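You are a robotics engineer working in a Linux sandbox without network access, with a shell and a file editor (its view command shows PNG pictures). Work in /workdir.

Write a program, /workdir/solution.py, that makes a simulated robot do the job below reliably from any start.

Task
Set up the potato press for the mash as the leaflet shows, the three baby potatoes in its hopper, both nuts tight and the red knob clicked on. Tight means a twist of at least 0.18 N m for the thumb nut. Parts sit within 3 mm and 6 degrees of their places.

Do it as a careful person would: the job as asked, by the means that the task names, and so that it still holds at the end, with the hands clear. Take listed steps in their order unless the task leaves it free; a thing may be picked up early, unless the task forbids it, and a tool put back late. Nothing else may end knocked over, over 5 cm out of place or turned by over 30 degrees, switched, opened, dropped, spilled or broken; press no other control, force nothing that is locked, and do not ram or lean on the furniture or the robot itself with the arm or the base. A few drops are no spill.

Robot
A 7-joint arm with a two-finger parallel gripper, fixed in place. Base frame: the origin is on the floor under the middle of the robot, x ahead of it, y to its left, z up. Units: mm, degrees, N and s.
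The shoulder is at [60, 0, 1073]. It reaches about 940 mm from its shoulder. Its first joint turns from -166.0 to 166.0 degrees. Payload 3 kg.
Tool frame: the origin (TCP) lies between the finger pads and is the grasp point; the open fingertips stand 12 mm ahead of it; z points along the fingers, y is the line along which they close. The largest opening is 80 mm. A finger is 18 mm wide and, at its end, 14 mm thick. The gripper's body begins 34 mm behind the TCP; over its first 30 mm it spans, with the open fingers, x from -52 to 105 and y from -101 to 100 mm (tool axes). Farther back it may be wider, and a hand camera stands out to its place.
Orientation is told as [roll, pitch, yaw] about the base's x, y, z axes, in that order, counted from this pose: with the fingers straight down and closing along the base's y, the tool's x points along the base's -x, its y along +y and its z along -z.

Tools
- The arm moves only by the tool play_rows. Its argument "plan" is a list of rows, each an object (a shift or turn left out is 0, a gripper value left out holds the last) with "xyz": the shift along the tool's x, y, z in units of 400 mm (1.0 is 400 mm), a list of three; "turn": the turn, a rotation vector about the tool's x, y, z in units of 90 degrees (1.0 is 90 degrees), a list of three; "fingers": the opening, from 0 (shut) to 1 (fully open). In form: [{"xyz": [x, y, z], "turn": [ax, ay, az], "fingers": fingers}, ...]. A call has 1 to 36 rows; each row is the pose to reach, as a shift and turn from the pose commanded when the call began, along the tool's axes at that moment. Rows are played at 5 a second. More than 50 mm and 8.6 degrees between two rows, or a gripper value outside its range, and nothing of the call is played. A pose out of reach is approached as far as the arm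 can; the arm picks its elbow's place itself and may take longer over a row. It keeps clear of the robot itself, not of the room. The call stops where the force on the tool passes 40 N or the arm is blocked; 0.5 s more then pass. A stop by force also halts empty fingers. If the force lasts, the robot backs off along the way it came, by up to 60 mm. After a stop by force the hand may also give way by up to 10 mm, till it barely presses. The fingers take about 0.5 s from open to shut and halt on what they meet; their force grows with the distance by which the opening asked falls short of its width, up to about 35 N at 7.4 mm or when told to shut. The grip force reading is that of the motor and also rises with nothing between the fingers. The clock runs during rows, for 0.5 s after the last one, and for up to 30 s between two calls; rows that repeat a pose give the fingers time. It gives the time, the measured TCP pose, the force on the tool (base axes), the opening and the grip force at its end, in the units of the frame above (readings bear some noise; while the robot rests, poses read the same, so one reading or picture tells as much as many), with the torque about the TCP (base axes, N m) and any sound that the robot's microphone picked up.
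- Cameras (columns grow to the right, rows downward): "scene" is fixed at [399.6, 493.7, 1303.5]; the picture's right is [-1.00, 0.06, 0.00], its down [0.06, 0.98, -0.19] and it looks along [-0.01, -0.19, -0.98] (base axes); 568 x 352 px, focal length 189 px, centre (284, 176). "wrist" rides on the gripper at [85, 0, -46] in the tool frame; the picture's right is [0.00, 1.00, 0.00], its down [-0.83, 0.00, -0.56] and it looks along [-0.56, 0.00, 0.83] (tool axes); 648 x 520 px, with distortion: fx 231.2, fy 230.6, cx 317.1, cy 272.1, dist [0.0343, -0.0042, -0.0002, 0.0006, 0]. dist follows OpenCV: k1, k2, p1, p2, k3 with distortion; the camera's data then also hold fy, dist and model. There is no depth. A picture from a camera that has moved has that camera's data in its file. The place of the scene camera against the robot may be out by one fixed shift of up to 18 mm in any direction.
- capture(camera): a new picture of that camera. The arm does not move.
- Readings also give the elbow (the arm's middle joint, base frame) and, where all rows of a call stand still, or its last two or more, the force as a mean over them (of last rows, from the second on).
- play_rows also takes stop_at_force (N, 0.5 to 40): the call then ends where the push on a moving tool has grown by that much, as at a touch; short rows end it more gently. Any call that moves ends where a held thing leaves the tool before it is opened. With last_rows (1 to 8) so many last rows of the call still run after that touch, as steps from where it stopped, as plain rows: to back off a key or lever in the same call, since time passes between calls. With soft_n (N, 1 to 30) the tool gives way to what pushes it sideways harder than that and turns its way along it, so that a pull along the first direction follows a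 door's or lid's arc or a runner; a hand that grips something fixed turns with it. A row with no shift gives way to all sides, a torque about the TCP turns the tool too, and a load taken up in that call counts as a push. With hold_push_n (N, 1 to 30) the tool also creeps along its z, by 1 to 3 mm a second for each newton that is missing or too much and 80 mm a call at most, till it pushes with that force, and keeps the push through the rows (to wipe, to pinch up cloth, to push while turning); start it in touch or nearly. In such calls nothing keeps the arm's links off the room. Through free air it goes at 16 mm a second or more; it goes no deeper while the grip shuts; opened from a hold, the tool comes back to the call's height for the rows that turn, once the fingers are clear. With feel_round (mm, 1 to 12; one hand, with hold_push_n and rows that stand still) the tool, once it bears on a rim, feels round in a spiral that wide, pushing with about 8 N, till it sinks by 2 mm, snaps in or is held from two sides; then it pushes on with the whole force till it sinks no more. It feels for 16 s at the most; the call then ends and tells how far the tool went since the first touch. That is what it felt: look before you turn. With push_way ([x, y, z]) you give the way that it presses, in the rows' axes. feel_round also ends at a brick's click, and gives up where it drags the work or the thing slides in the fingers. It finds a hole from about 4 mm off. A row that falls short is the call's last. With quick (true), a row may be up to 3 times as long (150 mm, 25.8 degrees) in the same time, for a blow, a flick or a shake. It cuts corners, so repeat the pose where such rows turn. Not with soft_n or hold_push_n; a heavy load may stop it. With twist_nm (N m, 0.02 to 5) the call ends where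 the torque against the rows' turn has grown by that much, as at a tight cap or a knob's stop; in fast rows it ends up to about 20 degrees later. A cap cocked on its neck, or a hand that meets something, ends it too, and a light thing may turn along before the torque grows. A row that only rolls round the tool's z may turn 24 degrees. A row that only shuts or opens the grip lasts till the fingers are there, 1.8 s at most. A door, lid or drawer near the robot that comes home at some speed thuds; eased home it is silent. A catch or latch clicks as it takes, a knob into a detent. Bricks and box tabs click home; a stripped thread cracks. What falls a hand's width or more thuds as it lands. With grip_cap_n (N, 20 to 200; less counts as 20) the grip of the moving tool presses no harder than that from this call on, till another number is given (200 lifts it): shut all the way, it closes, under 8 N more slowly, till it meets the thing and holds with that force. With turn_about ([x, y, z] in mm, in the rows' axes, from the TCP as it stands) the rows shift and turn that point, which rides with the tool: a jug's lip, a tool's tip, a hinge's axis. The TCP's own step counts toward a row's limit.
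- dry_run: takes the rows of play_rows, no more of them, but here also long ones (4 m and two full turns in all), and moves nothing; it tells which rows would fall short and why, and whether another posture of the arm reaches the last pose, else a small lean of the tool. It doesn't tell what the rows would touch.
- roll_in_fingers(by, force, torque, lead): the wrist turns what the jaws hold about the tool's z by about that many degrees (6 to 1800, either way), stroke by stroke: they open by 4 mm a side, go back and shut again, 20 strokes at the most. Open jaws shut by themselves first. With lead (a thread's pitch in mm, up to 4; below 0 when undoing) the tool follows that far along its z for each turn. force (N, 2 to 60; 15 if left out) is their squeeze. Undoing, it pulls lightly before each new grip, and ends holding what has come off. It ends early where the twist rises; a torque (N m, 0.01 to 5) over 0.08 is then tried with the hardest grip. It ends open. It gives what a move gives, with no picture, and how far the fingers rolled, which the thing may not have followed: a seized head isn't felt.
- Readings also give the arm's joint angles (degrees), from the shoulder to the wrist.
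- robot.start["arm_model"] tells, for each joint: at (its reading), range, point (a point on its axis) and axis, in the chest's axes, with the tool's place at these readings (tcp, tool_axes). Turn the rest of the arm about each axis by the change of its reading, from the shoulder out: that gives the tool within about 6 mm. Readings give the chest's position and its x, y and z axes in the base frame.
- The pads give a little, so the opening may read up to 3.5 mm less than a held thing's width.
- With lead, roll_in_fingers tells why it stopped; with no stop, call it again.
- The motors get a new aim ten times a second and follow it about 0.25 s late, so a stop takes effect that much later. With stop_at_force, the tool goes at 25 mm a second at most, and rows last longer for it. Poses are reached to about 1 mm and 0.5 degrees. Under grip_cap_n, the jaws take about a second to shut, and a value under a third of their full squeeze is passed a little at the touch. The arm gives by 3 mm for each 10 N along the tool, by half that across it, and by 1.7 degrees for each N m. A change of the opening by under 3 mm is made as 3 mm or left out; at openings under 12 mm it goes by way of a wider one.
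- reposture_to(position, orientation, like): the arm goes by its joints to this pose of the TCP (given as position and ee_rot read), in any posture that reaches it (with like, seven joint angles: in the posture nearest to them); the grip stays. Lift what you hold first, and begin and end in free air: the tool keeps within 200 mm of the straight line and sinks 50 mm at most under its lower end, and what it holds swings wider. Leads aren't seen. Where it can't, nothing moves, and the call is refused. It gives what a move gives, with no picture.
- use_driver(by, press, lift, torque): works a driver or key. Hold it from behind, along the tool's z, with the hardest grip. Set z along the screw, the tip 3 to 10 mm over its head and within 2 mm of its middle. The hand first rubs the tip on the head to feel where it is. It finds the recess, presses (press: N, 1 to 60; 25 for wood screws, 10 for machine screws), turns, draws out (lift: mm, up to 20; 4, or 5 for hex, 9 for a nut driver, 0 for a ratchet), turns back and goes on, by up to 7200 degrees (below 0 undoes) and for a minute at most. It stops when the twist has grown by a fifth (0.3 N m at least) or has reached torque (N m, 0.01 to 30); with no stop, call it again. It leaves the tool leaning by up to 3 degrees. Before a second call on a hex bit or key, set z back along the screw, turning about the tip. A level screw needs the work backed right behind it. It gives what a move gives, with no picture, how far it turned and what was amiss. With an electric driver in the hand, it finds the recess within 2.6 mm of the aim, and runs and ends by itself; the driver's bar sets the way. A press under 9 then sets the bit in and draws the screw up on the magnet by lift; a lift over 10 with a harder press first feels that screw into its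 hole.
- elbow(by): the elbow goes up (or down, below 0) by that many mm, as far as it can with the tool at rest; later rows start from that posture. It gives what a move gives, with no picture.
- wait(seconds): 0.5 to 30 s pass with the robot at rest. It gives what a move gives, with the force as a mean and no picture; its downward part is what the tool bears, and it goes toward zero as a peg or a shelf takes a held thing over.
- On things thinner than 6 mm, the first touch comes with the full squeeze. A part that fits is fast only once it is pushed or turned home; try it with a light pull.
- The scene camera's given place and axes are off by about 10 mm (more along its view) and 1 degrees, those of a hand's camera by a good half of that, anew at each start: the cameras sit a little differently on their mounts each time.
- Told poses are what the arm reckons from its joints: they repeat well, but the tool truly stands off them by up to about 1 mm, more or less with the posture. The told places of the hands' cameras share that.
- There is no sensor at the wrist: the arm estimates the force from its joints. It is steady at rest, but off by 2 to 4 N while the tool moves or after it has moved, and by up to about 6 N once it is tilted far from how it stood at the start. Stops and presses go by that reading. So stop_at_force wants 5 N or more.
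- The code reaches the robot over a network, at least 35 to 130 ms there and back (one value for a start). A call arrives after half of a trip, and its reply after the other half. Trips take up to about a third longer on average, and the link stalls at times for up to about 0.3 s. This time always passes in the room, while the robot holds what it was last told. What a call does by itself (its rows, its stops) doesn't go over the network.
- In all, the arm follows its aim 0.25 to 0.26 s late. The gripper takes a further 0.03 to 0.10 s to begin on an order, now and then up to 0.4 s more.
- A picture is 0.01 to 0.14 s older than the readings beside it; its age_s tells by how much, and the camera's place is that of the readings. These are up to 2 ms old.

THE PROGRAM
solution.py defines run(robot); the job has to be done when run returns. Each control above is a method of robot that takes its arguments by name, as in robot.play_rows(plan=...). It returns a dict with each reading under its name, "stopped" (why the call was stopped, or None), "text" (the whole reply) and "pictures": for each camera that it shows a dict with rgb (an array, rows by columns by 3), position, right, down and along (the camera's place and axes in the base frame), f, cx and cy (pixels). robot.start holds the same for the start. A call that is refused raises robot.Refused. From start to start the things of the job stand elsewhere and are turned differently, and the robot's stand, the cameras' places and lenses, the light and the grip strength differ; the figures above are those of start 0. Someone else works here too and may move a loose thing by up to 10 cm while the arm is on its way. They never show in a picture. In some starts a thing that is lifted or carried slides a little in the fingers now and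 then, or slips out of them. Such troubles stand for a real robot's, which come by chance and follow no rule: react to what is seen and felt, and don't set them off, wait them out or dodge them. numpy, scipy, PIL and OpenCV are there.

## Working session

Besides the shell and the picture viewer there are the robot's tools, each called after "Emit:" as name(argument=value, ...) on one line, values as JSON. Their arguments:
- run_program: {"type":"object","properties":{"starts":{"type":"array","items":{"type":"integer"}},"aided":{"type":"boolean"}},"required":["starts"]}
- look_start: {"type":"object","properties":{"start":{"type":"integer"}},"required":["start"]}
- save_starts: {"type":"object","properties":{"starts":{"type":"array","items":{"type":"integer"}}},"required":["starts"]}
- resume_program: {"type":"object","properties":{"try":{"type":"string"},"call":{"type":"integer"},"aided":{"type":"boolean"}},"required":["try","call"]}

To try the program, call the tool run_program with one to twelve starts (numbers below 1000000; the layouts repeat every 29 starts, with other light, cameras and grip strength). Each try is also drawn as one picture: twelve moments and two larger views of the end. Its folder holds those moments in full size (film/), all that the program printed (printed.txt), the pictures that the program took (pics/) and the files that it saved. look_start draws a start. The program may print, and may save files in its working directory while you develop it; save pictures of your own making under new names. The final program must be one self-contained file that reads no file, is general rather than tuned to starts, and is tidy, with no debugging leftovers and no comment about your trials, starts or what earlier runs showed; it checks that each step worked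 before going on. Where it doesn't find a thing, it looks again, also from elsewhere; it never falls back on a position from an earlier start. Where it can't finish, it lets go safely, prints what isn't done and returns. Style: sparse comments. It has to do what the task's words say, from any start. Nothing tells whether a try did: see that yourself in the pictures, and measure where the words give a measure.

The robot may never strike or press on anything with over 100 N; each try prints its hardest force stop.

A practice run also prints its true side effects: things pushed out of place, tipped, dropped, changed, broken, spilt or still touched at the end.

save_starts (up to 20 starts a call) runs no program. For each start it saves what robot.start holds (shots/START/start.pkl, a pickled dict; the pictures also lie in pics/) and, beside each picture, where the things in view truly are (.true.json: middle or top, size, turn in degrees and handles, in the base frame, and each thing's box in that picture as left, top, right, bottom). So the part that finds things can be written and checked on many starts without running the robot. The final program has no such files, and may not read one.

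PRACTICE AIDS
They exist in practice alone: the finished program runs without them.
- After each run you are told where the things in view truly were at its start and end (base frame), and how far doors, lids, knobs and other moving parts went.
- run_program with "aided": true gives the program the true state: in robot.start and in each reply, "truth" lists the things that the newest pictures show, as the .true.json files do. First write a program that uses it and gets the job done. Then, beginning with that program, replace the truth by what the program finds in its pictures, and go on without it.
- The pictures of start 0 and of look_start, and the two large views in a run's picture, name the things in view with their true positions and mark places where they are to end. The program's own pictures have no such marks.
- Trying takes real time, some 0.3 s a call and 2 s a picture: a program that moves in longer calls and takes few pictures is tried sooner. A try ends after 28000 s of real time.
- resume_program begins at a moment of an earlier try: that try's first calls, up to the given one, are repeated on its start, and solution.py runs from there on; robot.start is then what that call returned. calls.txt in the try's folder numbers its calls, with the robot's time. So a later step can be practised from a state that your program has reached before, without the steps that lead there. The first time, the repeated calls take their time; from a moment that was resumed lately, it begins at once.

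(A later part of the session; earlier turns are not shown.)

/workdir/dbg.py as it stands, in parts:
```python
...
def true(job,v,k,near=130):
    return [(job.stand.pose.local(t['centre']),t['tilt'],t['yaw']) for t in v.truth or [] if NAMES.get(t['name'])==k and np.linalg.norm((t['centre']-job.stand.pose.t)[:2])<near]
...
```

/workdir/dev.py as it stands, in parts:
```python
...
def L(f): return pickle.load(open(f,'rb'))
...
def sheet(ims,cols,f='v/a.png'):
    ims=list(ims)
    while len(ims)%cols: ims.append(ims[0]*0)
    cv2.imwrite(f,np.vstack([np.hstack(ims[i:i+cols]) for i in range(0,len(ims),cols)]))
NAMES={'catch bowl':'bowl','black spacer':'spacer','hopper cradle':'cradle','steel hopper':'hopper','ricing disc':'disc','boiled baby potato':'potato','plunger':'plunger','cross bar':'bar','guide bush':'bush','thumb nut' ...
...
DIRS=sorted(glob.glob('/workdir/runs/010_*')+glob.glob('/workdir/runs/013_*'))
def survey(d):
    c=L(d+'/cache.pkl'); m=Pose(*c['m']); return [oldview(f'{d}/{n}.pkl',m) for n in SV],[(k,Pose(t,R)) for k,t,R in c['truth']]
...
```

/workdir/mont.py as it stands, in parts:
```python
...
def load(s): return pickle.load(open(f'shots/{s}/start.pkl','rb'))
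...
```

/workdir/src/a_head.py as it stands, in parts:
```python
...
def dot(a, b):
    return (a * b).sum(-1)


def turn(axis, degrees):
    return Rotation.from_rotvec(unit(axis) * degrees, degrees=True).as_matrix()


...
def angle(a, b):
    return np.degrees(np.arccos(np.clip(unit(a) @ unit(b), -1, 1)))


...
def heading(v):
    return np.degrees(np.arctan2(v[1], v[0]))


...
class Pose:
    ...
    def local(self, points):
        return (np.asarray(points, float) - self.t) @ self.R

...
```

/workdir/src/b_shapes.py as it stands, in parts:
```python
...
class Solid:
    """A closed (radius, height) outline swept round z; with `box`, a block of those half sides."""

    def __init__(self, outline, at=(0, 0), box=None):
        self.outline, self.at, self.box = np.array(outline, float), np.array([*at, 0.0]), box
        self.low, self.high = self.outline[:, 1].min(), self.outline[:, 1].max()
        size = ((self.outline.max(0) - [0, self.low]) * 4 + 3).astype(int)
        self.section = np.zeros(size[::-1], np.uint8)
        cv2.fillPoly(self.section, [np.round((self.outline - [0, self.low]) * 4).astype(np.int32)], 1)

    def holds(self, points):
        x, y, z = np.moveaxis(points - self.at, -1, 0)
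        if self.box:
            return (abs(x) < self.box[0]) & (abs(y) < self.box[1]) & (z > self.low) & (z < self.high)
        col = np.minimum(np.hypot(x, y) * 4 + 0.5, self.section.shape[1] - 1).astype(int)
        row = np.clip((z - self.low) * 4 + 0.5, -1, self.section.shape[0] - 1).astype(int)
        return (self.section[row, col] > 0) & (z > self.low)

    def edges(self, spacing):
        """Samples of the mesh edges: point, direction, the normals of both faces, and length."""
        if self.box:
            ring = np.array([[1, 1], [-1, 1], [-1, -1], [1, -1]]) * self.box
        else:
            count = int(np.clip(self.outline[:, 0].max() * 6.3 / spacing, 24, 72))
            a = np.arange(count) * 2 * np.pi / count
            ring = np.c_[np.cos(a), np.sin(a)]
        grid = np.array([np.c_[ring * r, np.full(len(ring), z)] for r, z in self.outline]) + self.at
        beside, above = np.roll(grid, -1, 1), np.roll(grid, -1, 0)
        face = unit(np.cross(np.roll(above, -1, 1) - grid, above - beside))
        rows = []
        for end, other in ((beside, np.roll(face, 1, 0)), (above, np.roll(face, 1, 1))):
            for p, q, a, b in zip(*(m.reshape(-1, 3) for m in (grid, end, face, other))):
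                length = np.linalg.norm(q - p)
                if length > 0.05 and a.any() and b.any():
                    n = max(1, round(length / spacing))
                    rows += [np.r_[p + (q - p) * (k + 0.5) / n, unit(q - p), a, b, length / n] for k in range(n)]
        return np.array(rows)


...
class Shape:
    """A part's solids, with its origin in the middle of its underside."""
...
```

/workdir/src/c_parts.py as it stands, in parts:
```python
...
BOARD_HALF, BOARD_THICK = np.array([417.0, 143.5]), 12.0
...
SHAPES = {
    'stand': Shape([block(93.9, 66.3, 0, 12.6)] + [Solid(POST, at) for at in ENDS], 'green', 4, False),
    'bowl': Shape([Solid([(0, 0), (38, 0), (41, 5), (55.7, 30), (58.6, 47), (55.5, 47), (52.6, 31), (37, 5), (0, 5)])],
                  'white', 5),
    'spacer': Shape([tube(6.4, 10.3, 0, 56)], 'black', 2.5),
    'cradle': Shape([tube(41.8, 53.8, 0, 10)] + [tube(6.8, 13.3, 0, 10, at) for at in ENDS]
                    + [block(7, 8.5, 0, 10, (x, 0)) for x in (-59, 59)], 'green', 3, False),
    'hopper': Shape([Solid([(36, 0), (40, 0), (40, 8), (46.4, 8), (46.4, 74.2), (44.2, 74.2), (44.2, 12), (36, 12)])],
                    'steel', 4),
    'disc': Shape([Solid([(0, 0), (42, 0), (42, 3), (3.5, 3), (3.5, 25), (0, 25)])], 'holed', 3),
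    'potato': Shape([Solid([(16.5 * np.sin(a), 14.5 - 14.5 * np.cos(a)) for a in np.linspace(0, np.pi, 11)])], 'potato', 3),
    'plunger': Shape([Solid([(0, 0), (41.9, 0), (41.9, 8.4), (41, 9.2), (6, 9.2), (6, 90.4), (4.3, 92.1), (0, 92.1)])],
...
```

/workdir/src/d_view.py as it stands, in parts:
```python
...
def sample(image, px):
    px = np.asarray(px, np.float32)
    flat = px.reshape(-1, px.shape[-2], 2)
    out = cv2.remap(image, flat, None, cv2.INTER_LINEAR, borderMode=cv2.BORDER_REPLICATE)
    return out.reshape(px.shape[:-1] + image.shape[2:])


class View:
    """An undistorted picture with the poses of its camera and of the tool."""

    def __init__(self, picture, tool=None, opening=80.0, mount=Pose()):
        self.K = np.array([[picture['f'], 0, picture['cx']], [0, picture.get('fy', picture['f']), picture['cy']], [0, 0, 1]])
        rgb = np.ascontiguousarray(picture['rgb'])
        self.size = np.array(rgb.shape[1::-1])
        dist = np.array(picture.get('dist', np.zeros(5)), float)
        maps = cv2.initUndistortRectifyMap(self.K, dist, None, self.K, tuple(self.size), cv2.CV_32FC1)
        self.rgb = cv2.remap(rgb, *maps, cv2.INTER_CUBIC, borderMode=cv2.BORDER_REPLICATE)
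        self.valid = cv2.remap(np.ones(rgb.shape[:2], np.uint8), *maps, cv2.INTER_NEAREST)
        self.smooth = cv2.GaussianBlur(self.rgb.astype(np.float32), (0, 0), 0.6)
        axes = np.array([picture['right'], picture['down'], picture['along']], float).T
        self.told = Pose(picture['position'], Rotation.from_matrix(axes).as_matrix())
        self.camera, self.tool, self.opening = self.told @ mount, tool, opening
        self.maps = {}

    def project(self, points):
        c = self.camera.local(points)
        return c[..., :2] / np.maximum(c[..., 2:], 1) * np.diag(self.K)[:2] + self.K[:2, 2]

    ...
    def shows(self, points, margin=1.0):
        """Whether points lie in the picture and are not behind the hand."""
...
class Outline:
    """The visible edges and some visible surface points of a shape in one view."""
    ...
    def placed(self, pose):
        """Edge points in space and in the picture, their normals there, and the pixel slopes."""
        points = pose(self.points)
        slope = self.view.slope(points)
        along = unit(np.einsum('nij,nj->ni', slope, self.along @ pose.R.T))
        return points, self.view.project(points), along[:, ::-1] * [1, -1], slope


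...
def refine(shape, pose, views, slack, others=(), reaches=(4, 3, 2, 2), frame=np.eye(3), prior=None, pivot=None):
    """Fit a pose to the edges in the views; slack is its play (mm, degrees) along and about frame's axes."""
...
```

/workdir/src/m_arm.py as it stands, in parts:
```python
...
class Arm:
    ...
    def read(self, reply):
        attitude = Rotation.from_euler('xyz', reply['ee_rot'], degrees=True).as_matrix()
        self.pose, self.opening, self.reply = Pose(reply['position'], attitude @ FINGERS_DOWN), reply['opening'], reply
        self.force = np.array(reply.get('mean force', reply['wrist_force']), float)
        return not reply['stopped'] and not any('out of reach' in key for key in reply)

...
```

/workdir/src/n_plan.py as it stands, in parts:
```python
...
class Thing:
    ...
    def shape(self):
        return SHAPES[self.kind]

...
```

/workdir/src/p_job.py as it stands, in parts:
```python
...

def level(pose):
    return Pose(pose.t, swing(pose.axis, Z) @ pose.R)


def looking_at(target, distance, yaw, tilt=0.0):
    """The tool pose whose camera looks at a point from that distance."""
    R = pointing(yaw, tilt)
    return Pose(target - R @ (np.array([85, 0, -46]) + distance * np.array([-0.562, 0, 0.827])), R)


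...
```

View /workdir/start0/pics/000_scene.png

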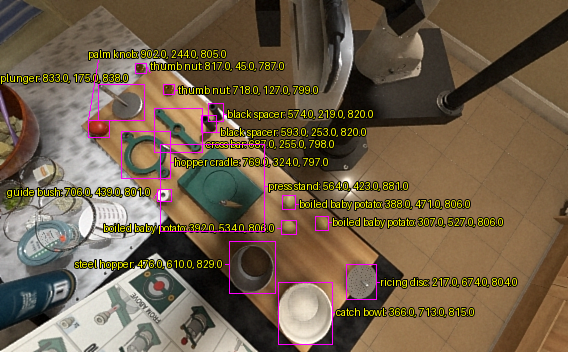

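View /workdir/start0/pics/000_wrist.png

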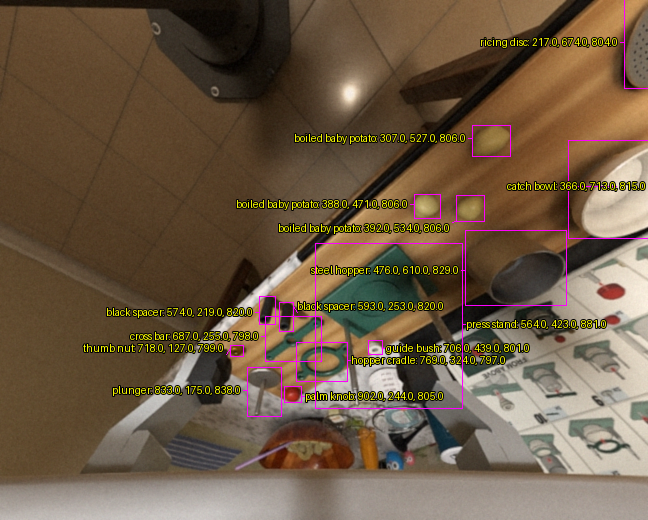

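```bash
cd /workdir && cat > t7.py <<'E'
from dev import *
import collections
P=collections.defaultdict(list)
for s in range(29):
    T={}
    for c in ('scene','wrist'):
        j=json.load(open(f'shots/{s}/pics/000_{c}.true.json'))
        j=j if isinstance(j,list) else j.get('things',j)
        for t in j:
            if t['name'] in NAMES: T[(NAMES[t['name']],tuple(np.round(t['centre'])))]=t
    d={k:t for (k,_),t in T.items()}
    if 'stand' not in d: print(s,'no stand',list(d)); continue
    S=np.array(d['stand']['centre']); yaw=d['stand']['yaw']; B=Pose([S[0],S[1],792],turn(Z,yaw))
    P['stand'].append((s,S.round(),yaw))
    for (k,_),t in T.items():
        if k!='stand': P[k].append((s,*B.local(t['centre']).round().astype(int),t['tilt']))
for k in P:
    if k in('stand',): print(k,[(s,*map(int,c),y) for s,c,y in P[k]]); continue
    A=np.array(P[k]); 
    if k in('potato','hopper','cradle','bar'): print(k,A.min(0),A.max(0)); continue
    print(k,' '.join('%d:%d,%d,%d%s'%(*a[:4],'t%d'%a[4] if a[4] else '') for a in A))
E
python t7.py
```

```text
1 no stand ['bowl', 'spacer', 'cradle', 'hopper', 'disc', 'potato', 'plunger', 'bar', 'bush', 'nut', 'knob']
3 no stand ['bowl', 'spacer', 'cradle', 'hopper', 'disc', 'potato', 'plunger', 'bar', 'bush', 'nut', 'knob']
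4 no stand ['bowl', 'spacer', 'cradle', 'hopper', 'disc', 'potato', 'plunger', 'bar', 'bush', 'nut', 'knob']
7 no stand ['bowl', 'spacer', 'cradle', 'hopper', 'disc', 'potato', 'plunger', 'bar', 'bush', 'nut', 'knob']
11 no stand ['bowl', 'spacer', 'cradle', 'hopper', 'disc', 'potato', 'plunger', 'bar', 'bush', 'nut', 'knob']
18 no stand ['bowl', 'spacer', 'cradle', 'hopper', 'disc', 'potato', 'plunger', 'bar', 'bush', 'nut', 'knob']
21 no stand ['bowl', 'spacer', 'cradle', 'hopper', 'disc', 'potato', 'plunger', 'bar', 'bush', 'nut', 'knob']
22 no stand ['bowl', 'spacer', 'cradle', 'hopper', 'disc', 'potato', 'plunger', 'bar', 'bush', 'nut', 'knob']
25 no stand ['bowl', 'spacer', 'cradle', 'hopper', 'disc', 'potato', 'plunger', 'bar', 'bush', 'nut', 'knob']
26 no stand ['bowl', 'spacer', 'cradle', 'hopper', 'disc', 'potato', 'plunger', 'bar', 'bush', 'nut', 'knob']
27 no stand ['bowl', 'spacer', 'cradle', 'hopper', 'disc', 'potato', 'plunger', 'bar', 'bush', 'nut', 'knob']
28 no stand ['bowl', 'spacer', 'cradle', 'hopper', 'disc', 'potato', 'plunger', 'bar', 'bush', 'nut', 'knob']
stand [(0, 564, 423, 881, -45.0), (2, 748, 100, 881, -90.0), (5, 352, 494, 881, -45.0), (6, 423, 423, 881, -45.0), (8, 423, 494, 881, -45.0), (9, 458, 388, 881, -45.0), (10, 423, 494, 881, -45.0), (12, 494, 494, 881, -45.0), (13, 493, 423, 881, -45.0), (14, 423, 423, 881, -45.0), (15, 423, 423, 881, -45.0), (16, 493, 423, 881, -45.0), (17, 529, 458, 881, -45.0), (19, 423, 423, 881, -45.0), (20, 458, 388, 881, -45.0), (23, 423, 423, 881, -45.0), (24, 423, 423, 881, -45.0)]
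bowl 0:-345,65,23 2:-403,50,23 5:-383,88,23 6:-345,65,23 8:-345,65,23 9:-390,71,23 10:-344,64,23 12:-344,64,23 13:-432,78,21t16 14:-382,65,23 15:-428,67,22t19 16:-409,94,23 17:-345,65,23 19:-401,87,23 20:-405,93,23 23:-437,99,20t14 24:-412,57,23
spacer 0:141,-100,28 0:151,-137,28 2:162,-135,28 2:103,-140,28 5:59,-120,28 5:109,-117,28 6:63,-95,28 6:444,-48,16 8:73,-128,28 8:174,-140,28 9:150,-83,28 9:83,-110,28 10:128,-115,28 10:195,-100,28 12:59,-122,28 12:156,-120,28 13:127,-140,28 13:71,-124,28 14:101,-112,28 14:95,110,28 15:140,-100,28 15:453,-77,16 16:168,-80,28 16:449,-112,16 17:59,-141,28 17:74,-97,28 19:71,-103,28 19:195,-100,28 20:149,-91,28 20:107,-115,28 23:97,-103,28 23:164,-83,28 24:124,-93,28 24:195,-100,28
cradle [  0 214  75   5   0] [ 24 215  76   5   0]
hopper [   0 -196   69   37    0] [  24 -194   70   37    0]
disc 0:-423,-68,12t17 2:-417,-105,12 5:-378,-97,12 6:-414,-84,12 8:-361,-81,12 9:-407,-66,12 10:-386,-81,12 12:-382,-113,12 13:-360,-80,12 14:-400,-81,12 15:-416,-93,12 16:-360,-80,12 17:-428,-104,11t16 19:-361,-81,12 20:-379,-100,12 23:-414,-93,12 24:-405,-97,12
potato [   0 -255 -108   14   35] [  24 -158  -43   14   35]
plunger 0:366,15,46 2:365,15,46 5:366,15,46 6:364,15,46 8:365,14,46 9:366,15,46 10:366,15,46 12:365,14,46 13:474,-71,34 14:366,15,46 15:364,15,46 16:365,16,46 17:365,16,46 19:364,15,46 20:366,15,46 23:364,15,46 24:364,15,46
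bar [  0 204 -33   6   0] [ 24 206 -31   6   0]
bush 0:89,112,9 2:255,-100,9 5:255,-100,9 6:440,-124,-2 8:127,-98,9 9:255,-100,9 10:75,-136,9 12:255,-100,9 13:255,-100,9 14:476,-5,-2 15:448,-139,-2 16:102,-115,9 17:255,-100,9 19:255,-100,9 20:465,-83,-2 23:165,-130,9 24:255,-100,9
nut 0:318,-100,7 0:446,-88,-5 2:318,-100,7 2:429,-124,0t54 5:432,-145,-2t28 5:477,-23,-5 6:317,-100,7 6:378,-100,7 8:318,-100,7 8:444,-96,-5 9:465,-124,-5 9:461,-48,-5 10:467,-62,-5 10:466,83,-5 12:457,79,-5 12:466,-94,-5 13:477,18,-5 13:378,-100,7 14:436,-132,-5 14:457,-64,-5 15:89,-136,7 15:449,69,-5 16:465,-25,-5 16:378,-100,7 17:317,-100,7 17:438,-144,-5 19:465,-3,-5 19:452,-78,-5 20:318,-100,7 20:378,-100,7 23:317,-100,7 23:462,-68,-5 24:468,-72,-5 24:378,-100,7
knob 0:366,112,13 2:477,28,1 5:365,112,13 6:460,33,1 8:365,112,13 9:460,43,1 10:365,112,13 12:460,-32,1 13:366,112,13 14:365,112,13 15:365,112,13 16:366,112,13 17:472,-63,1 19:365,112,13 20:457,27,1 23:472,62,1 24:467,37,1
```

```bash
cd /workdir && cat > t8.py <<'E'
from dev import *
V,T=survey(DIRS[0])
sheet([cv2.resize(np.ascontiguousarray(v.rgb[...,::-1]),(486,390),interpolation=cv2.INTER_AREA) for v in V],4)
E
python t8.py
```

```text
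(no output)
```

View /workdir/v/a.png

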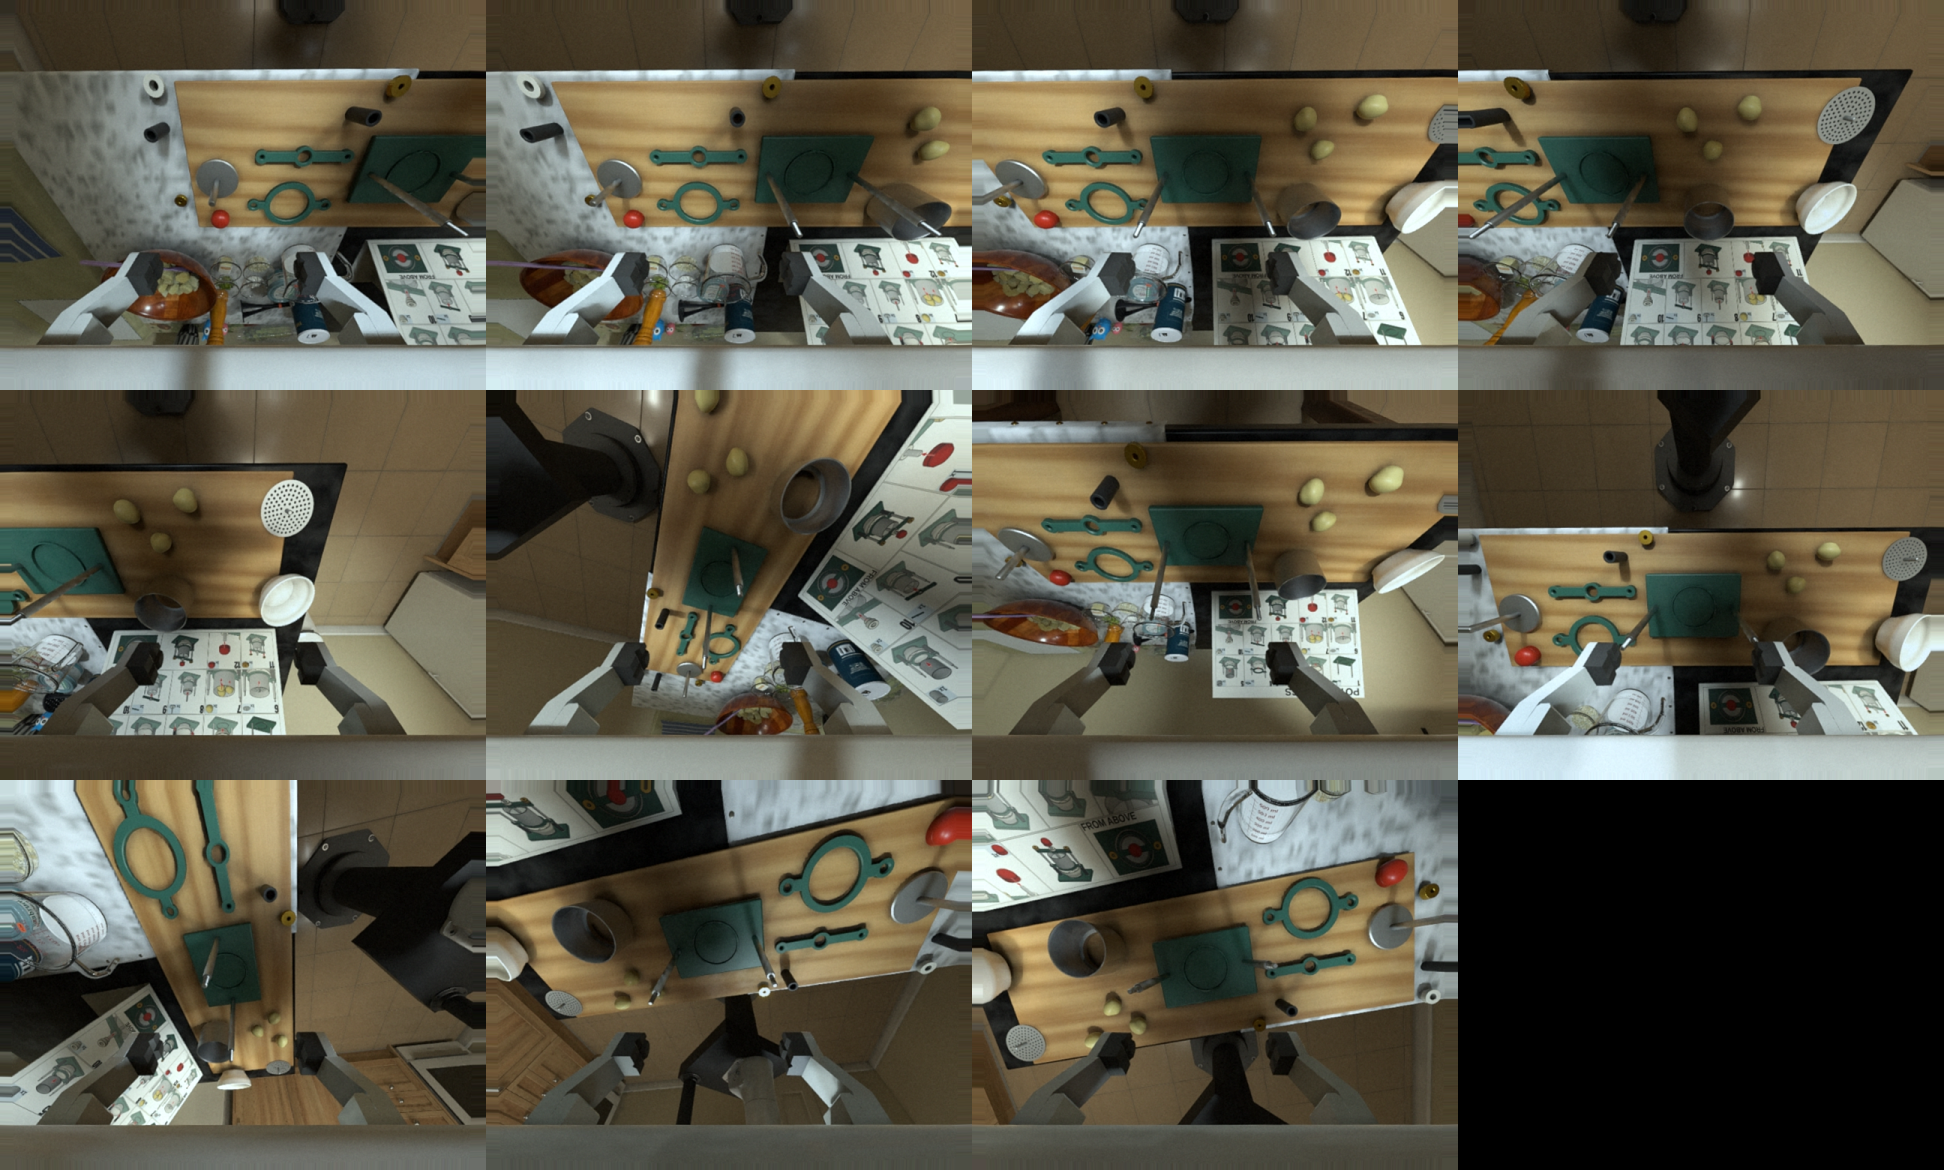

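```bash
cd /workdir && cat > t6.py <<'E'
from dev import *
D,refs=L('colours.pkl')
def feat(c): l=np.log(c+6); return np.c_[l[:,0]-l[:,1]+.6*(l[:,2]-l[:,1]),l[:,2]-l[:,1],l.mean(1)]
print(feat(np.array(refs)).T)
for k in D:
    F=np.vstack([feat(c)-feat(refs[i][None]) for i,c in D[k]])
    print(k,len(F),np.percentile(F,[3,15,50,85,97],axis=0).T.round(2).tolist())
E
python t6.py; grep -h "potato" runs/014_start0/log.txt | head -5 | cut -c1-400
```

```text
[[-0.06 -0.02  0.01 -0.02 -0.03  0.    0.03 -0.   -0.01  0.01  0.03 -0.03  0.02  0.05 -0.03]
 [-0.4  -0.39 -0.39 -0.48 -0.43 -0.42 -0.34 -0.31 -0.36 -0.39 -0.36 -0.35 -0.38 -0.35 -0.49]
 [ 4.67  4.79  4.68  4.78  4.85  4.76  4.87  4.69  4.72  5.    4.78  4.8   4.67  4.53  4.81]]
board 27494 [[-0.07, -0.02, 0.0, 0.04, 0.07], [-0.16, -0.07, -0.0, 0.06, 0.13], [-1.11, -0.69, -0.0, 0.27, 0.41]]
cloth 5241 [[-0.03, -0.01, 0.0, 0.02, 0.04], [0.04, 0.36, 0.4, 0.42, 0.43], [-0.13, 0.11, 0.32, 0.47, 0.57]]
table 5196 [[-0.03, -0.01, 0.02, 0.06, 0.09], [-0.03, 0.07, 0.33, 0.37, 0.4], [-1.7, -1.46, -1.17, -0.39, 0.29]]
bowl 20326 [[-0.04, -0.02, 0.01, 0.03, 0.05], [0.02, 0.18, 0.31, 0.36, 0.4], [-0.53, -0.04, 0.42, 0.7, 0.81]]
spacer 46794 [[-0.06, -0.02, 0.01, 0.05, 0.1], [-0.07, 0.04, 0.27, 0.42, 0.46], [-2.44, -1.66, -1.12, -0.7, -0.37]]
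cradle 22817 [[-0.65, -0.62, -0.52, -0.36, -0.22], [0.12, 0.22, 0.28, 0.3, 0.32], [-1.04, -0.61, -0.35, -0.22, -0.07]]
hopper 25062 [[-0.03, -0.0, 0.03, 0.05, 0.08], [-0.15, -0.04, 0.1, 0.36, 0.41], [-1.35, -1.05, -0.69, -0.34, -0.08]]
disc 17760 [[-0.04, -0.02, -0.0, 0.03, 0.07], [0.25, 0.29, 0.33, 0.36, 0.39], [-0.36, -0.15, 0.06, 0.3, 0.62]]
potato 64006 [[-0.19, -0.17, -0.15, -0.12, -0.08], [-0.31, -0.2, -0.11, 0.0, 0.1], [-1.06, -0.68, -0.29, 0.29, 0.59]]
plunger 17286 [[-0.03, -0.01, 0.01, 0.03, 0.06], [0.15, 0.25, 0.34, 0.38, 0.4], [-0.63, -0.36, -0.17, 0.02, 0.31]]
bar 24015 [[-0.68, -0.62, -0.52, -0.37, -0.22], [0.13, 0.23, 0.28, 0.31, 0.34], [-1.39, -0.78, -0.32, -0.18, -0.02]]
bush 18723 [[-0.05, -0.04, -0.01, 0.01, 0.03], [0.15, 0.31, 0.36, 0.39, 0.45], [-0.75, -0.19, 0.45, 0.72, 0.81]]
nut 28757 [[-0.54, -0.44, -0.34, -0.19, -0.02], [-1.2, -0.92, -0.66, -0.35, 0.08], [-1.61, -1.15, -0.78, -0.37, 0.11]]
knob 15722 [[0.51, 0.72, 0.92, 0.99, 1.02], [-0.08, -0.01, 0.09, 0.27, 0.35], [-0.98, -0.74, -0.51, -0.19, 0.19]]
stand 16343 [[-0.66, -0.6, -0.51, -0.37, -0.1], [0.1, 0.16, 0.27, 0.31, 0.36], [-1.53, -1.27, -0.77, -0.31, -0.11]]
[11] {'name': 'boiled baby potato', 'centre': [307.0, 527.0, 806.0], 'size': [37.0, 32.0, 32.0], 'yaw': -47.0, 'tilt': 35, 'foot_top_z': [779.0, 832.0]}
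[11] {'name': 'boiled baby potato', 'centre': [392.0, 534.0, 806.0], 'size': [37.0, 32.0, 32.0], 'yaw': 23.0, 'tilt': 35, 'foot_top_z': [779.0, 832.0]}
[11] {'name': 'boiled baby potato', 'centre': [388.0, 471.0, 806.0], 'size': [37.0, 32.0, 32.0], 'yaw': 92.0, 'tilt': 35, 'foot_top_z': [779.0, 832.0]}
[41] ===== potato lean 0.0 t 190.0
[46] ===== potato lean 0.0 t 218.1
```

```bash
cd /workdir && python - <<'E'
import re
s=open('src/b_shapes.py').read()
s=s.replace('''    """A closed (radius, height) outline swept round z; with `box`, a block of those half sides."""

    def __init__(self, outline, at=(0, 0), box=None):
        self.outline, self.at, self.box = np.array(outline, float), np.array([*at, 0.0]), box
''','''    """A closed (radius, height) outline swept round z; with `box`, a block of those half sides."""

    def __init__(self, outline, at=(0, 0), box=None, oval=(1, 1)):
        self.outline, self.at, self.box, self.oval = np.array(outline, float), np.array([*at, 0.0]), box, oval
''')
s=s.replace("col = np.minimum(np.hypot(x, y) * 4 + 0.5,","col = np.minimum(np.hypot(x / self.oval[0], y / self.oval[1]) * 4 + 0.5,")
s=s.replace("ring = np.c_[np.cos(a), np.sin(a)]","ring = np.c_[np.cos(a), np.sin(a)] * self.oval")
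open('src/b_shapes.py','w').write(s)
s=open('src/c_parts.py').read()
s=s.replace("""Shape([Solid([(16.5 * np.sin(a), 14.5 - 14.5 * np.cos(a)) for a in np.linspace(0, np.pi, 11)])], 'potato', 3),""",
"""Shape([Solid([(16 * np.sin(a), 14.5 - 14.5 * np.cos(a)) for a in np.linspace(0, np.pi, 11)], oval=(1.14, 0.97))],
                    'potato', 3, False),""")
s=s.replace("""(36, 12)])],
                    'steel', 4)""","""(36, 12)])],
                    'dull steel', 4)""").replace("'holed'","'steel'")
s+='''
# Lowest and highest tones (see `tones`), counted from those of the wooden board.
USUAL_WOOD = np.array([0.0, -0.39, 4.77])
COLOURS = {
    'white': ((-0.06, 0.17, -0.4), (0.06, 0.5, 1.2)),
    'black': ((-0.08, -0.05, -3.0), (0.1, 0.55, -0.55)),
    'steel': ((-0.05, 0.17, -0.8), (0.07, 0.47, 0.6)),
    'dull steel': ((-0.05, -0.1, -1.5), (0.08, 0.45, -0.15)),
    'potato': ((-0.24, -0.35, -1.5), (-0.09, 0.12, 0.8)),
    'brass': ((-0.65, -1.4, -2.0), (-0.17, -0.35, 0.3)),
    'red': ((0.4, -0.3, -1.6), (1.4, 0.5, 0.6)),
    'green': ((-0.85, 0.08, -2.0), (-0.25, 0.42, 0.3)),
}
'''
open('src/c_parts.py','w').write(s)

s=open('src/d_view.py').read()
s=s.replace('''class View:
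    """An undistorted''','''def tones(rgb):
    """Redness off the line from wood to grey, blueness, and lightness."""
    r, g, b = np.moveaxis(np.log(np.maximum(rgb, 0) + 6), -1, 0)
    return np.stack([r - g + 0.6 * (b - g), b - g, (r + g + b) / 3], -1)


class View:
    """An undistorted''')
s=s.replace("""def __init__(self, picture, tool=None, opening=80.0, mount=Pose()):""","""def __init__(self, picture, tool=None, opening=80.0, mount=Pose(), wood=USUAL_WOOD):""")
s=s.replace("""        self.camera, self.tool, self.opening = self.told @ mount, tool, opening
        self.maps = {}
""","""        self.camera, self.tool, self.opening, self.wood = self.told @ mount, tool, opening, wood
        self.tones = tones(self.smooth)
        dx, dy = (cv2.Sobel(self.smooth, cv2.CV_32F, *order) / 8 for order in ((1, 0), (0, 1)))
        dx, dy = (2 * d - d.mean(2, keepdims=True) for d in (dx, dy))
        xx, yy, xy = (dx * dx).mean(2), (dy * dy).mean(2), (dx * dy).mean(2)
        total = xx + yy + (1.5 + 0.04 * self.smooth.mean(2)) ** 2
        self.grain = cv2.GaussianBlur(np.dstack([(xx - yy) / total, 2 * xy / total]), (0, 0), 0.6)

    def likeness(self, px, colour):
        low, high = COLOURS[colour] + self.wood
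        tone = sample(self.tones, px)
        beyond = np.maximum(np.maximum(low - tone, tone - high), 0) / [0.025, 0.06, 0.2]
        return 1 / (1 + dot(beyond, beyond))

    def edginess(self, px, normal):
        \"\"\"Near 1 on an edge with that normal, near 0 on plain or mottled ground.\"\"\"
        x, y = normal.T
        return dot(sample(self.grain, px), np.c_[x * x - y * y, 2 * x * y])
""")
open('src/d_view.py','w').write(s)
E
cat > src/f_find.py <<'E'
# ---------------------------------------------------------------- finding things

def match(shape, pose, views, others=(), shifts=np.zeros((1, 3)), most=240):
    """How well edges and colour bear out the pose, for each shift of it: from about 0 to 1."""
    edges, colour, total = np.zeros(len(shifts)), np.zeros(len(shifts)), 0.0
    for view in views:
        if view.camera.local(pose(shape.middle))[2] < 30:
            continue
        outline = Outline(shape, pose, view, others, most)
        if len(outline.points) > 5 and len(outline.surface) > 2:
            points, _, normal, _ = outline.placed(pose)
            weight = outline.share / np.linalg.norm(pose(shape.middle) - view.camera.t)
            edges += weight * view.edginess(view.project(points + shifts[:, None]), normal) @ outline.weight / outline.weight.sum()
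            colour += weight * view.likeness(view.project(pose(outline.surface) + shifts[:, None]), shape.colour).mean(1)
            total += weight
    return np.maximum(edges, 0) * colour / (total + 1e-4) ** 2


def ground(board, points):
    u, v, _ = np.moveaxis(board.local(points), -1, 0)
    return board.t[2] - BOARD_THICK * ((abs(u) > BOARD_HALF[0]) | (abs(v) > BOARD_HALF[1]))


def resting(board, shape, R, middles):
    """Origins of the shape when it is lowered onto the board or the table with its middle over these points."""
    points = (shape.points - shape.middle) @ R.T
    points = points[points[:, 2] < points[:, 2].min() + BOARD_THICK]
    points = points[np.random.default_rng(0).permutation(len(points))[:60]]
    middles = middles * [1, 1, 0]
    lift = (ground(board, middles[:, None] + points) - points[:, 2]).max(1)
    return middles + lift[:, None] * Z - R @ shape.middle


def standing(board, shape, place):
    """The attitudes in which a part may stand near a place: upright, or askew over the board's edge."""
    if not shape.round:
        return [turn(Z, yaw) for yaw in range(0, 180, int(np.clip(500 / shape.radius, 5, 30)))]
    place, attitudes = board.local(place), [np.eye(3)]
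    for k in (0, 1):
        if abs(abs(place[k]) - BOARD_HALF[k]) < shape.radius + 35:
            hinge = np.cross(Z, board.R[:, k] * np.sign(place[k]))
            attitudes += [turn(hinge, tilt) for tilt in ((12, 20) if shape.radius > 30 else (15, 30, 50))]
    return attitudes


def search(shape, views, board, spots, others=(), attitudes=standing, tries=6):
    """Poses (with their match, best first) at which a part seems to rest, in the 60 mm squares round the spots."""
    step = 3 if shape.radius < 50 else 5
    square = np.mgrid[-30:30:step, -30:30:step, 0:1].reshape(3, -1).T @ board.R.T
    rough = []
    for spot in spots:
        near = sorted(views, key=lambda view: np.linalg.norm(view.camera.t - spot))[:4]
        probes = spot + square + Z * min(shape.height / 2, 8)
        if np.mean([view.likeness(view.project(probes), shape.colour) for view in near], axis=0).max() < 0.45:
            continue
        for R in attitudes(board, shape, spot):
            origins = resting(board, shape, R, spot + square)
            middle = origins.mean(0)
            score = match(shape, Pose(middle, R), near, shifts=origins - middle, most=90)
            rough.append((score.max(), Pose(origins[score.argmax()], R), near))
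    found = []
    for _, pose, near in sorted(rough, key=lambda entry: -entry[0]):
        if len(found) < tries and all(np.linalg.norm(pose.t - other.t) > 9 or angle(pose.axis, other.axis) > 9 for _, other in found):
            pose = settle(shape, pose, near, board, others)
            found.append((match(shape, pose, near, others)[0], pose))
    return sorted(found, key=lambda entry: -entry[0])


def settle(shape, pose, views, board, others=(), reaches=(4, 3, 2, 2)):
    """Refine the pose of a part that rests on the board or the table."""
    spin = 0.01 if shape.round else 20
    upright = Pose(resting(board, shape, level(pose).R, pose(shape.middle)[None])[0], level(pose).R)
    if angle(pose.axis, Z) < 1:
        return refine(shape, upright, views, [9, 9, 0.3, 0.01, 0.01, spin], others, reaches)
    return refine(shape, pose, views, [9, 9, 2, 9, 9, spin], others, reaches, frame=pose.R)
E
python - <<'E'
s=open('/workdir/src/p_job.py').read()
a=s.index('def level'); b=s.index('def looking_at')
lv=s[a:b]; s=s[:a]+s[b:]
open('/workdir/src/p_job.py','w').write(s)
open('/workdir/src/a_head.py','a').write(lv)
E
cat > t9.py <<'E'
from dev import *
def load(d):
    V,T=survey(d); S=dict(T)['stand']; B=Pose([S.t[0],S.t[1],792],turn(Z,round(heading(S.R[:,0])/45)*45))
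    P=B(np.mgrid[-400:400:20,-130:130:20,0:1].reshape(3,-1).T)
    wood=np.median(np.vstack([sample(v.tones,v.project(P[v.shows(P,6)])) for v in V[:5]]),0)
    for v in V: v.wood=wood
    return V,T,B
if __name__=='__main__':
  for d in DIRS[int(sys.argv[1]):int(sys.argv[2])]:
    V,T,B=load(d); spots=B(np.mgrid[-480:541:60,-120:121:60,0:1].reshape(3,-1).T); out=[]; t00=time.time()
    for k in list(SHAPES)[1:]:
        t0=time.time(); sh=SHAPES[k]; F=search(sh,V[:5],B,spots,[(SHAPES['stand'],B)],tries=8)
        tr=[p for kk,p in T if kk==k]; s=''
        for p in tr:
            c=[(sc,q) for sc,q in F if np.linalg.norm(q(sh.middle)-p(sh.middle))<8]
            s+=' %2d/%.1f'%(100*c[0][0],np.linalg.norm(c[0][1](sh.middle)-p(sh.middle)))+('t%d'%angle(c[0][1].axis,p.axis) if angle(c[0][1].axis,p.axis)>3 else '') if c else ' MISS'
        f=[(sc,q) for sc,q in F if all(np.linalg.norm(q(sh.middle)-p(sh.middle))>=sh.radius for p in tr)]
        if f: s+=' (%d %s)'%(100*f[0][0],min(T,key=lambda t:np.linalg.norm(t[1].t-f[0][1].t))[0][:3] if min(np.linalg.norm(t[1].t-f[0][1].t) for t in T)<60 else '-')
        out.append(k[:4]+s)
    print(d[-2:],'%ds'%(time.time()-t00),' |'.join(out),flush=True)
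E
OMP_NUM_THREADS=1 python t9.py 0 3
```

```text
15 53s bowl 73/0.0 (14 -) |spac 67/0.1 66/1.4 (34 dis) |crad 69/0.3 (14 sta) |hopp 46/0.8 (14 dis) |disc 53/0.9 (62 plu) |pota 44/0.9 47/1.8 52/0.7 (6 -) |plun 58/0.5 (32 dis) |bar 71/0.3t3 (18 -) |bush 51/0.6 (19 dis) |nut 66/0.2 31/1.0 |knob 84/0.1 (1 kno)
t2 50s bowl 71/0.3 |spac 77/0.0 71/0.0 (24 spa) |crad 69/0.3 (12 sta) |hopp 45/0.4 (10 dis) |disc 52/1.5 (64 plu) |pota 53/1.5 55/1.6 63/0.8 (6 bar) |plun 63/0.1 (28 dis) |bar 72/0.2 (31 sta) |bush 80/0.1 (16 dis) |nut 71/0.2t3 46/0.1 |knob 89/0.8
t3 49s bowl 69/0.1 |spac 65/0.2 70/0.2 (22 -) |crad 72/0.1 (12 sta) |hopp 49/0.3 (10 dis) |disc 71/0.1 (65 plu) |pota 54/0.4 52/1.3 54/0.9 (10 nut) |plun 63/0.1 (41 dis) |bar 72/0.3 (21 -) |bush 70/0.2 (30 -) |nut 56/0.2 63/0.4 |knob 84/0.2 (2 kno)
```

```bash
cd /workdir && OMP_NUM_THREADS=1 python -m cProfile -s tottime t9.py 0 1 | head -22 | cut -c1-200; (OMP_NUM_THREADS=1 python t9.py 3 9 > /tmp/o1 & OMP_NUM_THREADS=1 python t9.py 9 15 > /tmp/o2; wait); cat /tmp/o1 /tmp/o2
```

```text
15 54s bowl 73/0.0 (14 -) |spac 67/0.1 66/1.4 (34 dis) |crad 69/0.3 (14 sta) |hopp 46/0.8 (14 dis) |disc 53/0.9 (62 plu) |pota 44/0.9 47/1.8 52/0.7 (6 -) |plun 58/0.5 (32 dis) |bar 71/0.3t3 (18 -) |bu
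         11696411 function calls (11678648 primitive calls) in 56.869 seconds

   Ordered by: internal time

   ncalls  tottime  percall  cumtime  percall filename:lineno(function)
    95352    9.749    0.000   12.017    0.000 <string>:94(holds)
   495698    7.379    0.000    7.379    0.000 {method 'reduce' of 'numpy.ufunc' objects}
    70353    5.041    0.000    7.933    0.000 <string>:267(project)
    31512    3.920    0.000    3.920    0.000 {remap}
     3275    3.492    0.001   47.636    0.015 <string>:418(match)
    32472    3.445    0.000   17.166    0.001 <string>:154(hides)
   179718    3.101    0.000    3.136    0.000 <string>:61(local)
    16056    2.487    0.000    6.136    0.000 <string>:256(likeness)
    28984    1.859    0.000   24.309    0.001 <string>:308(visible)
    14492    1.331    0.000   27.685    0.002 <string>:302(__init__)
     3275    1.019    0.000    1.765    0.001 <string>:439(resting)
    28989    1.001    0.000    3.734    0.000 <string>:285(shows)
    42505    0.766    0.000    1.045    0.000 _index_tricks_impl.py:344(__getitem__)
   154389    0.655    0.000    1.543    0.000 _linalg.py:2623(norm)
    86967    0.577    0.000    0.577    0.000 <string>:293(<genexpr>)
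    93296    0.517    0.000    1.722    0.000 <string>:16(unit)
33 55s bowl 69/0.6 (15 plu) |spac 52/0.4 51/0.5 (26 -) |crad 70/0.7 (11 sta) |hopp 54/0.6 (10 dis) |disc 72/1.1 (57 plu) |pota 42/2.3 37/1.1 46/1.3 (7 bar) |plun 62/1.6 (41 dis) |bar 72/0.7 (18 -) |bush 74/0.3 (32 -) |nut 71/0.4t3 70/0.4t5 |knob 86/1.1
34 53s bowl 68/0.5 |spac 66/0.7 69/0.6 (24 -) |crad 66/0.5 (10 -) |hopp 43/0.6 (14 dis) |disc 62/2.0 (61 plu) |pota 38/1.8 47/1.2 45/2.2 (11 nut) |plun 62/0.4 (42 dis) |bar 69/0.4t3 (19 sta) |bush 76/0.5 (30 -) |nut 50/0.1 57/0.2t3 |knob 83/0.2 (2 kno)
35 46s bowl 69/0.8 |spac 71/0.1 69/0.3 (26 -) |crad 67/0.2 (11 sta) |hopp 45/0.5 (10 dis) |disc 46/0.4 (62 plu) |pota 46/1.2 47/0.8 54/0.8 (7 bar) |plun 60/0.4 (30 dis) |bar 71/0.2 (18 spa) |bush 61/1.1 (31 -) |nut 71/0.4 66/0.9t6 |knob 78/0.3
40 55s bowl 70/0.4 |spac 55/0.5 67/0.4 (23 -) |crad 72/0.8 (11 sta) |hopp 51/0.9 (11 dis) |disc 61/1.0 (69 plu) |pota 44/2.0 47/1.1 56/1.5 (10 nut) |plun 63/1.1 (36 dis) |bar 73/0.8 (14 sta) |bush 54/0.7 (31 kno) |nut 54/0.4t3 65/0.7t3 |knob 83/0.2 (2 kno)
42 47s bowl 69/0.1 (16 plu) |spac 56/0.2 60/0.2 (22 -) |crad 69/0.5 (5 sta) |hopp 45/0.3 (8 dis) |disc 59/0.2 (49 plu) |pota 44/1.0 45/1.0 51/0.8 (6 bar) |plun 55/0.8 (37 dis) |bar 72/0.4 (16 -) |bush 79/0.7 (32 -) |nut 56/1.0 68/0.7t5 (3 pot) |knob 84/0.6 (1 kno)
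43 44s bowl 72/1.5 |spac 71/0.7 63/0.5 (25 -) |crad 63/0.3 (13 sta) |hopp 41/1.2 (9 dis) |disc 60/1.3 (59 plu) |pota 49/0.8 49/1.2 54/0.5 (7 bar) |plun 57/0.7 (39 dis) |bar 69/0.3t4 (16 -) |bush 53/0.6 (32 -) |nut 61/0.4t6 54/0.9t4 |knob 82/0.3t3 (1 kno)
50 49s bowl 66/1.1 |spac 59/1.3 61/0.9 (27 -) |crad 67/0.7 (11 sta) |hopp 51/0.7 (14 dis) |disc 68/1.0 (54 plu) |pota 50/0.4 41/0.4 49/0.8 (7 bar) |plun 52/1.4 (42 dis) |bar 69/1.0 (19 -) |bush 75/0.2 (30 -) |nut 68/0.3t3 69/0.5t4 |knob 87/1.3 (6 kno)
52 49s bowl 69/0.2 |spac 70/0.1 65/0.2 (28 dis) |crad 72/0.3 (13 sta) |hopp 44/0.6 (11 dis) |disc 55/0.9 (65 plu) |pota 50/1.0 50/1.7 44/1.2 (8 nut) |plun 62/0.8 (31 dis) |bar 71/0.3t3 (19 -) |bush 72/0.8t4 (33 -) |nut 69/0.7 57/1.0 (9 nut) |knob 76/0.3 (4 kno)
54 51s bowl 70/1.7 (11 plu) |spac 70/0.4 64/0.4 (26 -) |crad 72/0.2 (11 sta) |hopp 50/0.5 (14 dis) |disc 69/0.8 (64 plu) |pota 51/1.0 47/1.9 54/0.9 (7 bar) |plun 60/0.9 (38 dis) |bar 73/0.1 (19 -) |bush 55/0.5 (26 dis) |nut 60/0.4 69/0.7 |knob 83/0.2
55 53s bowl 70/0.6 (14 -) |spac 64/0.5 60/0.4 (34 dis) |crad 67/0.4 (0 sta) |hopp 54/0.1 (12 dis) |disc 73/0.2 (54 plu) |pota 39/0.9 44/1.1 55/0.8 (6 -) |plun 59/1.5 (36 dis) |bar 71/0.9 (12 sta) |bush 77/0.5 (20 -) |nut 59/2.1t3 65/0.3 |knob 83/0.4 (1 kno)
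57 49s bowl 68/0.2 |spac 58/0.2 62/0.5 (27 -) |crad 67/0.4 (12 sta) |hopp 48/0.5 (11 dis) |disc 47/1.2 (61 plu) |pota 44/0.7 40/1.3 49/0.8 (9 nut) |plun 59/0.6 (32 dis) |bar 71/0.4 (19 -) |bush 79/0.3 (31 -) |nut 62/0.5 59/0.4 |knob 82/0.6 (1 kno)
58 48s bowl 69/0.5 |spac 53/0.2 53/0.4 (26 -) |crad 69/0.5 (12 sta) |hopp 50/0.3 (13 -) |disc 67/0.0 (66 plu) |pota 43/1.3 41/1.1 55/1.0 (7 bar) |plun 63/0.8 (38 dis) |bar 72/0.5 (17 -) |bush 66/0.2 (31 kno) |nut 69/0.5 63/0.9 |knob 82/0.3 (3 kno)
```

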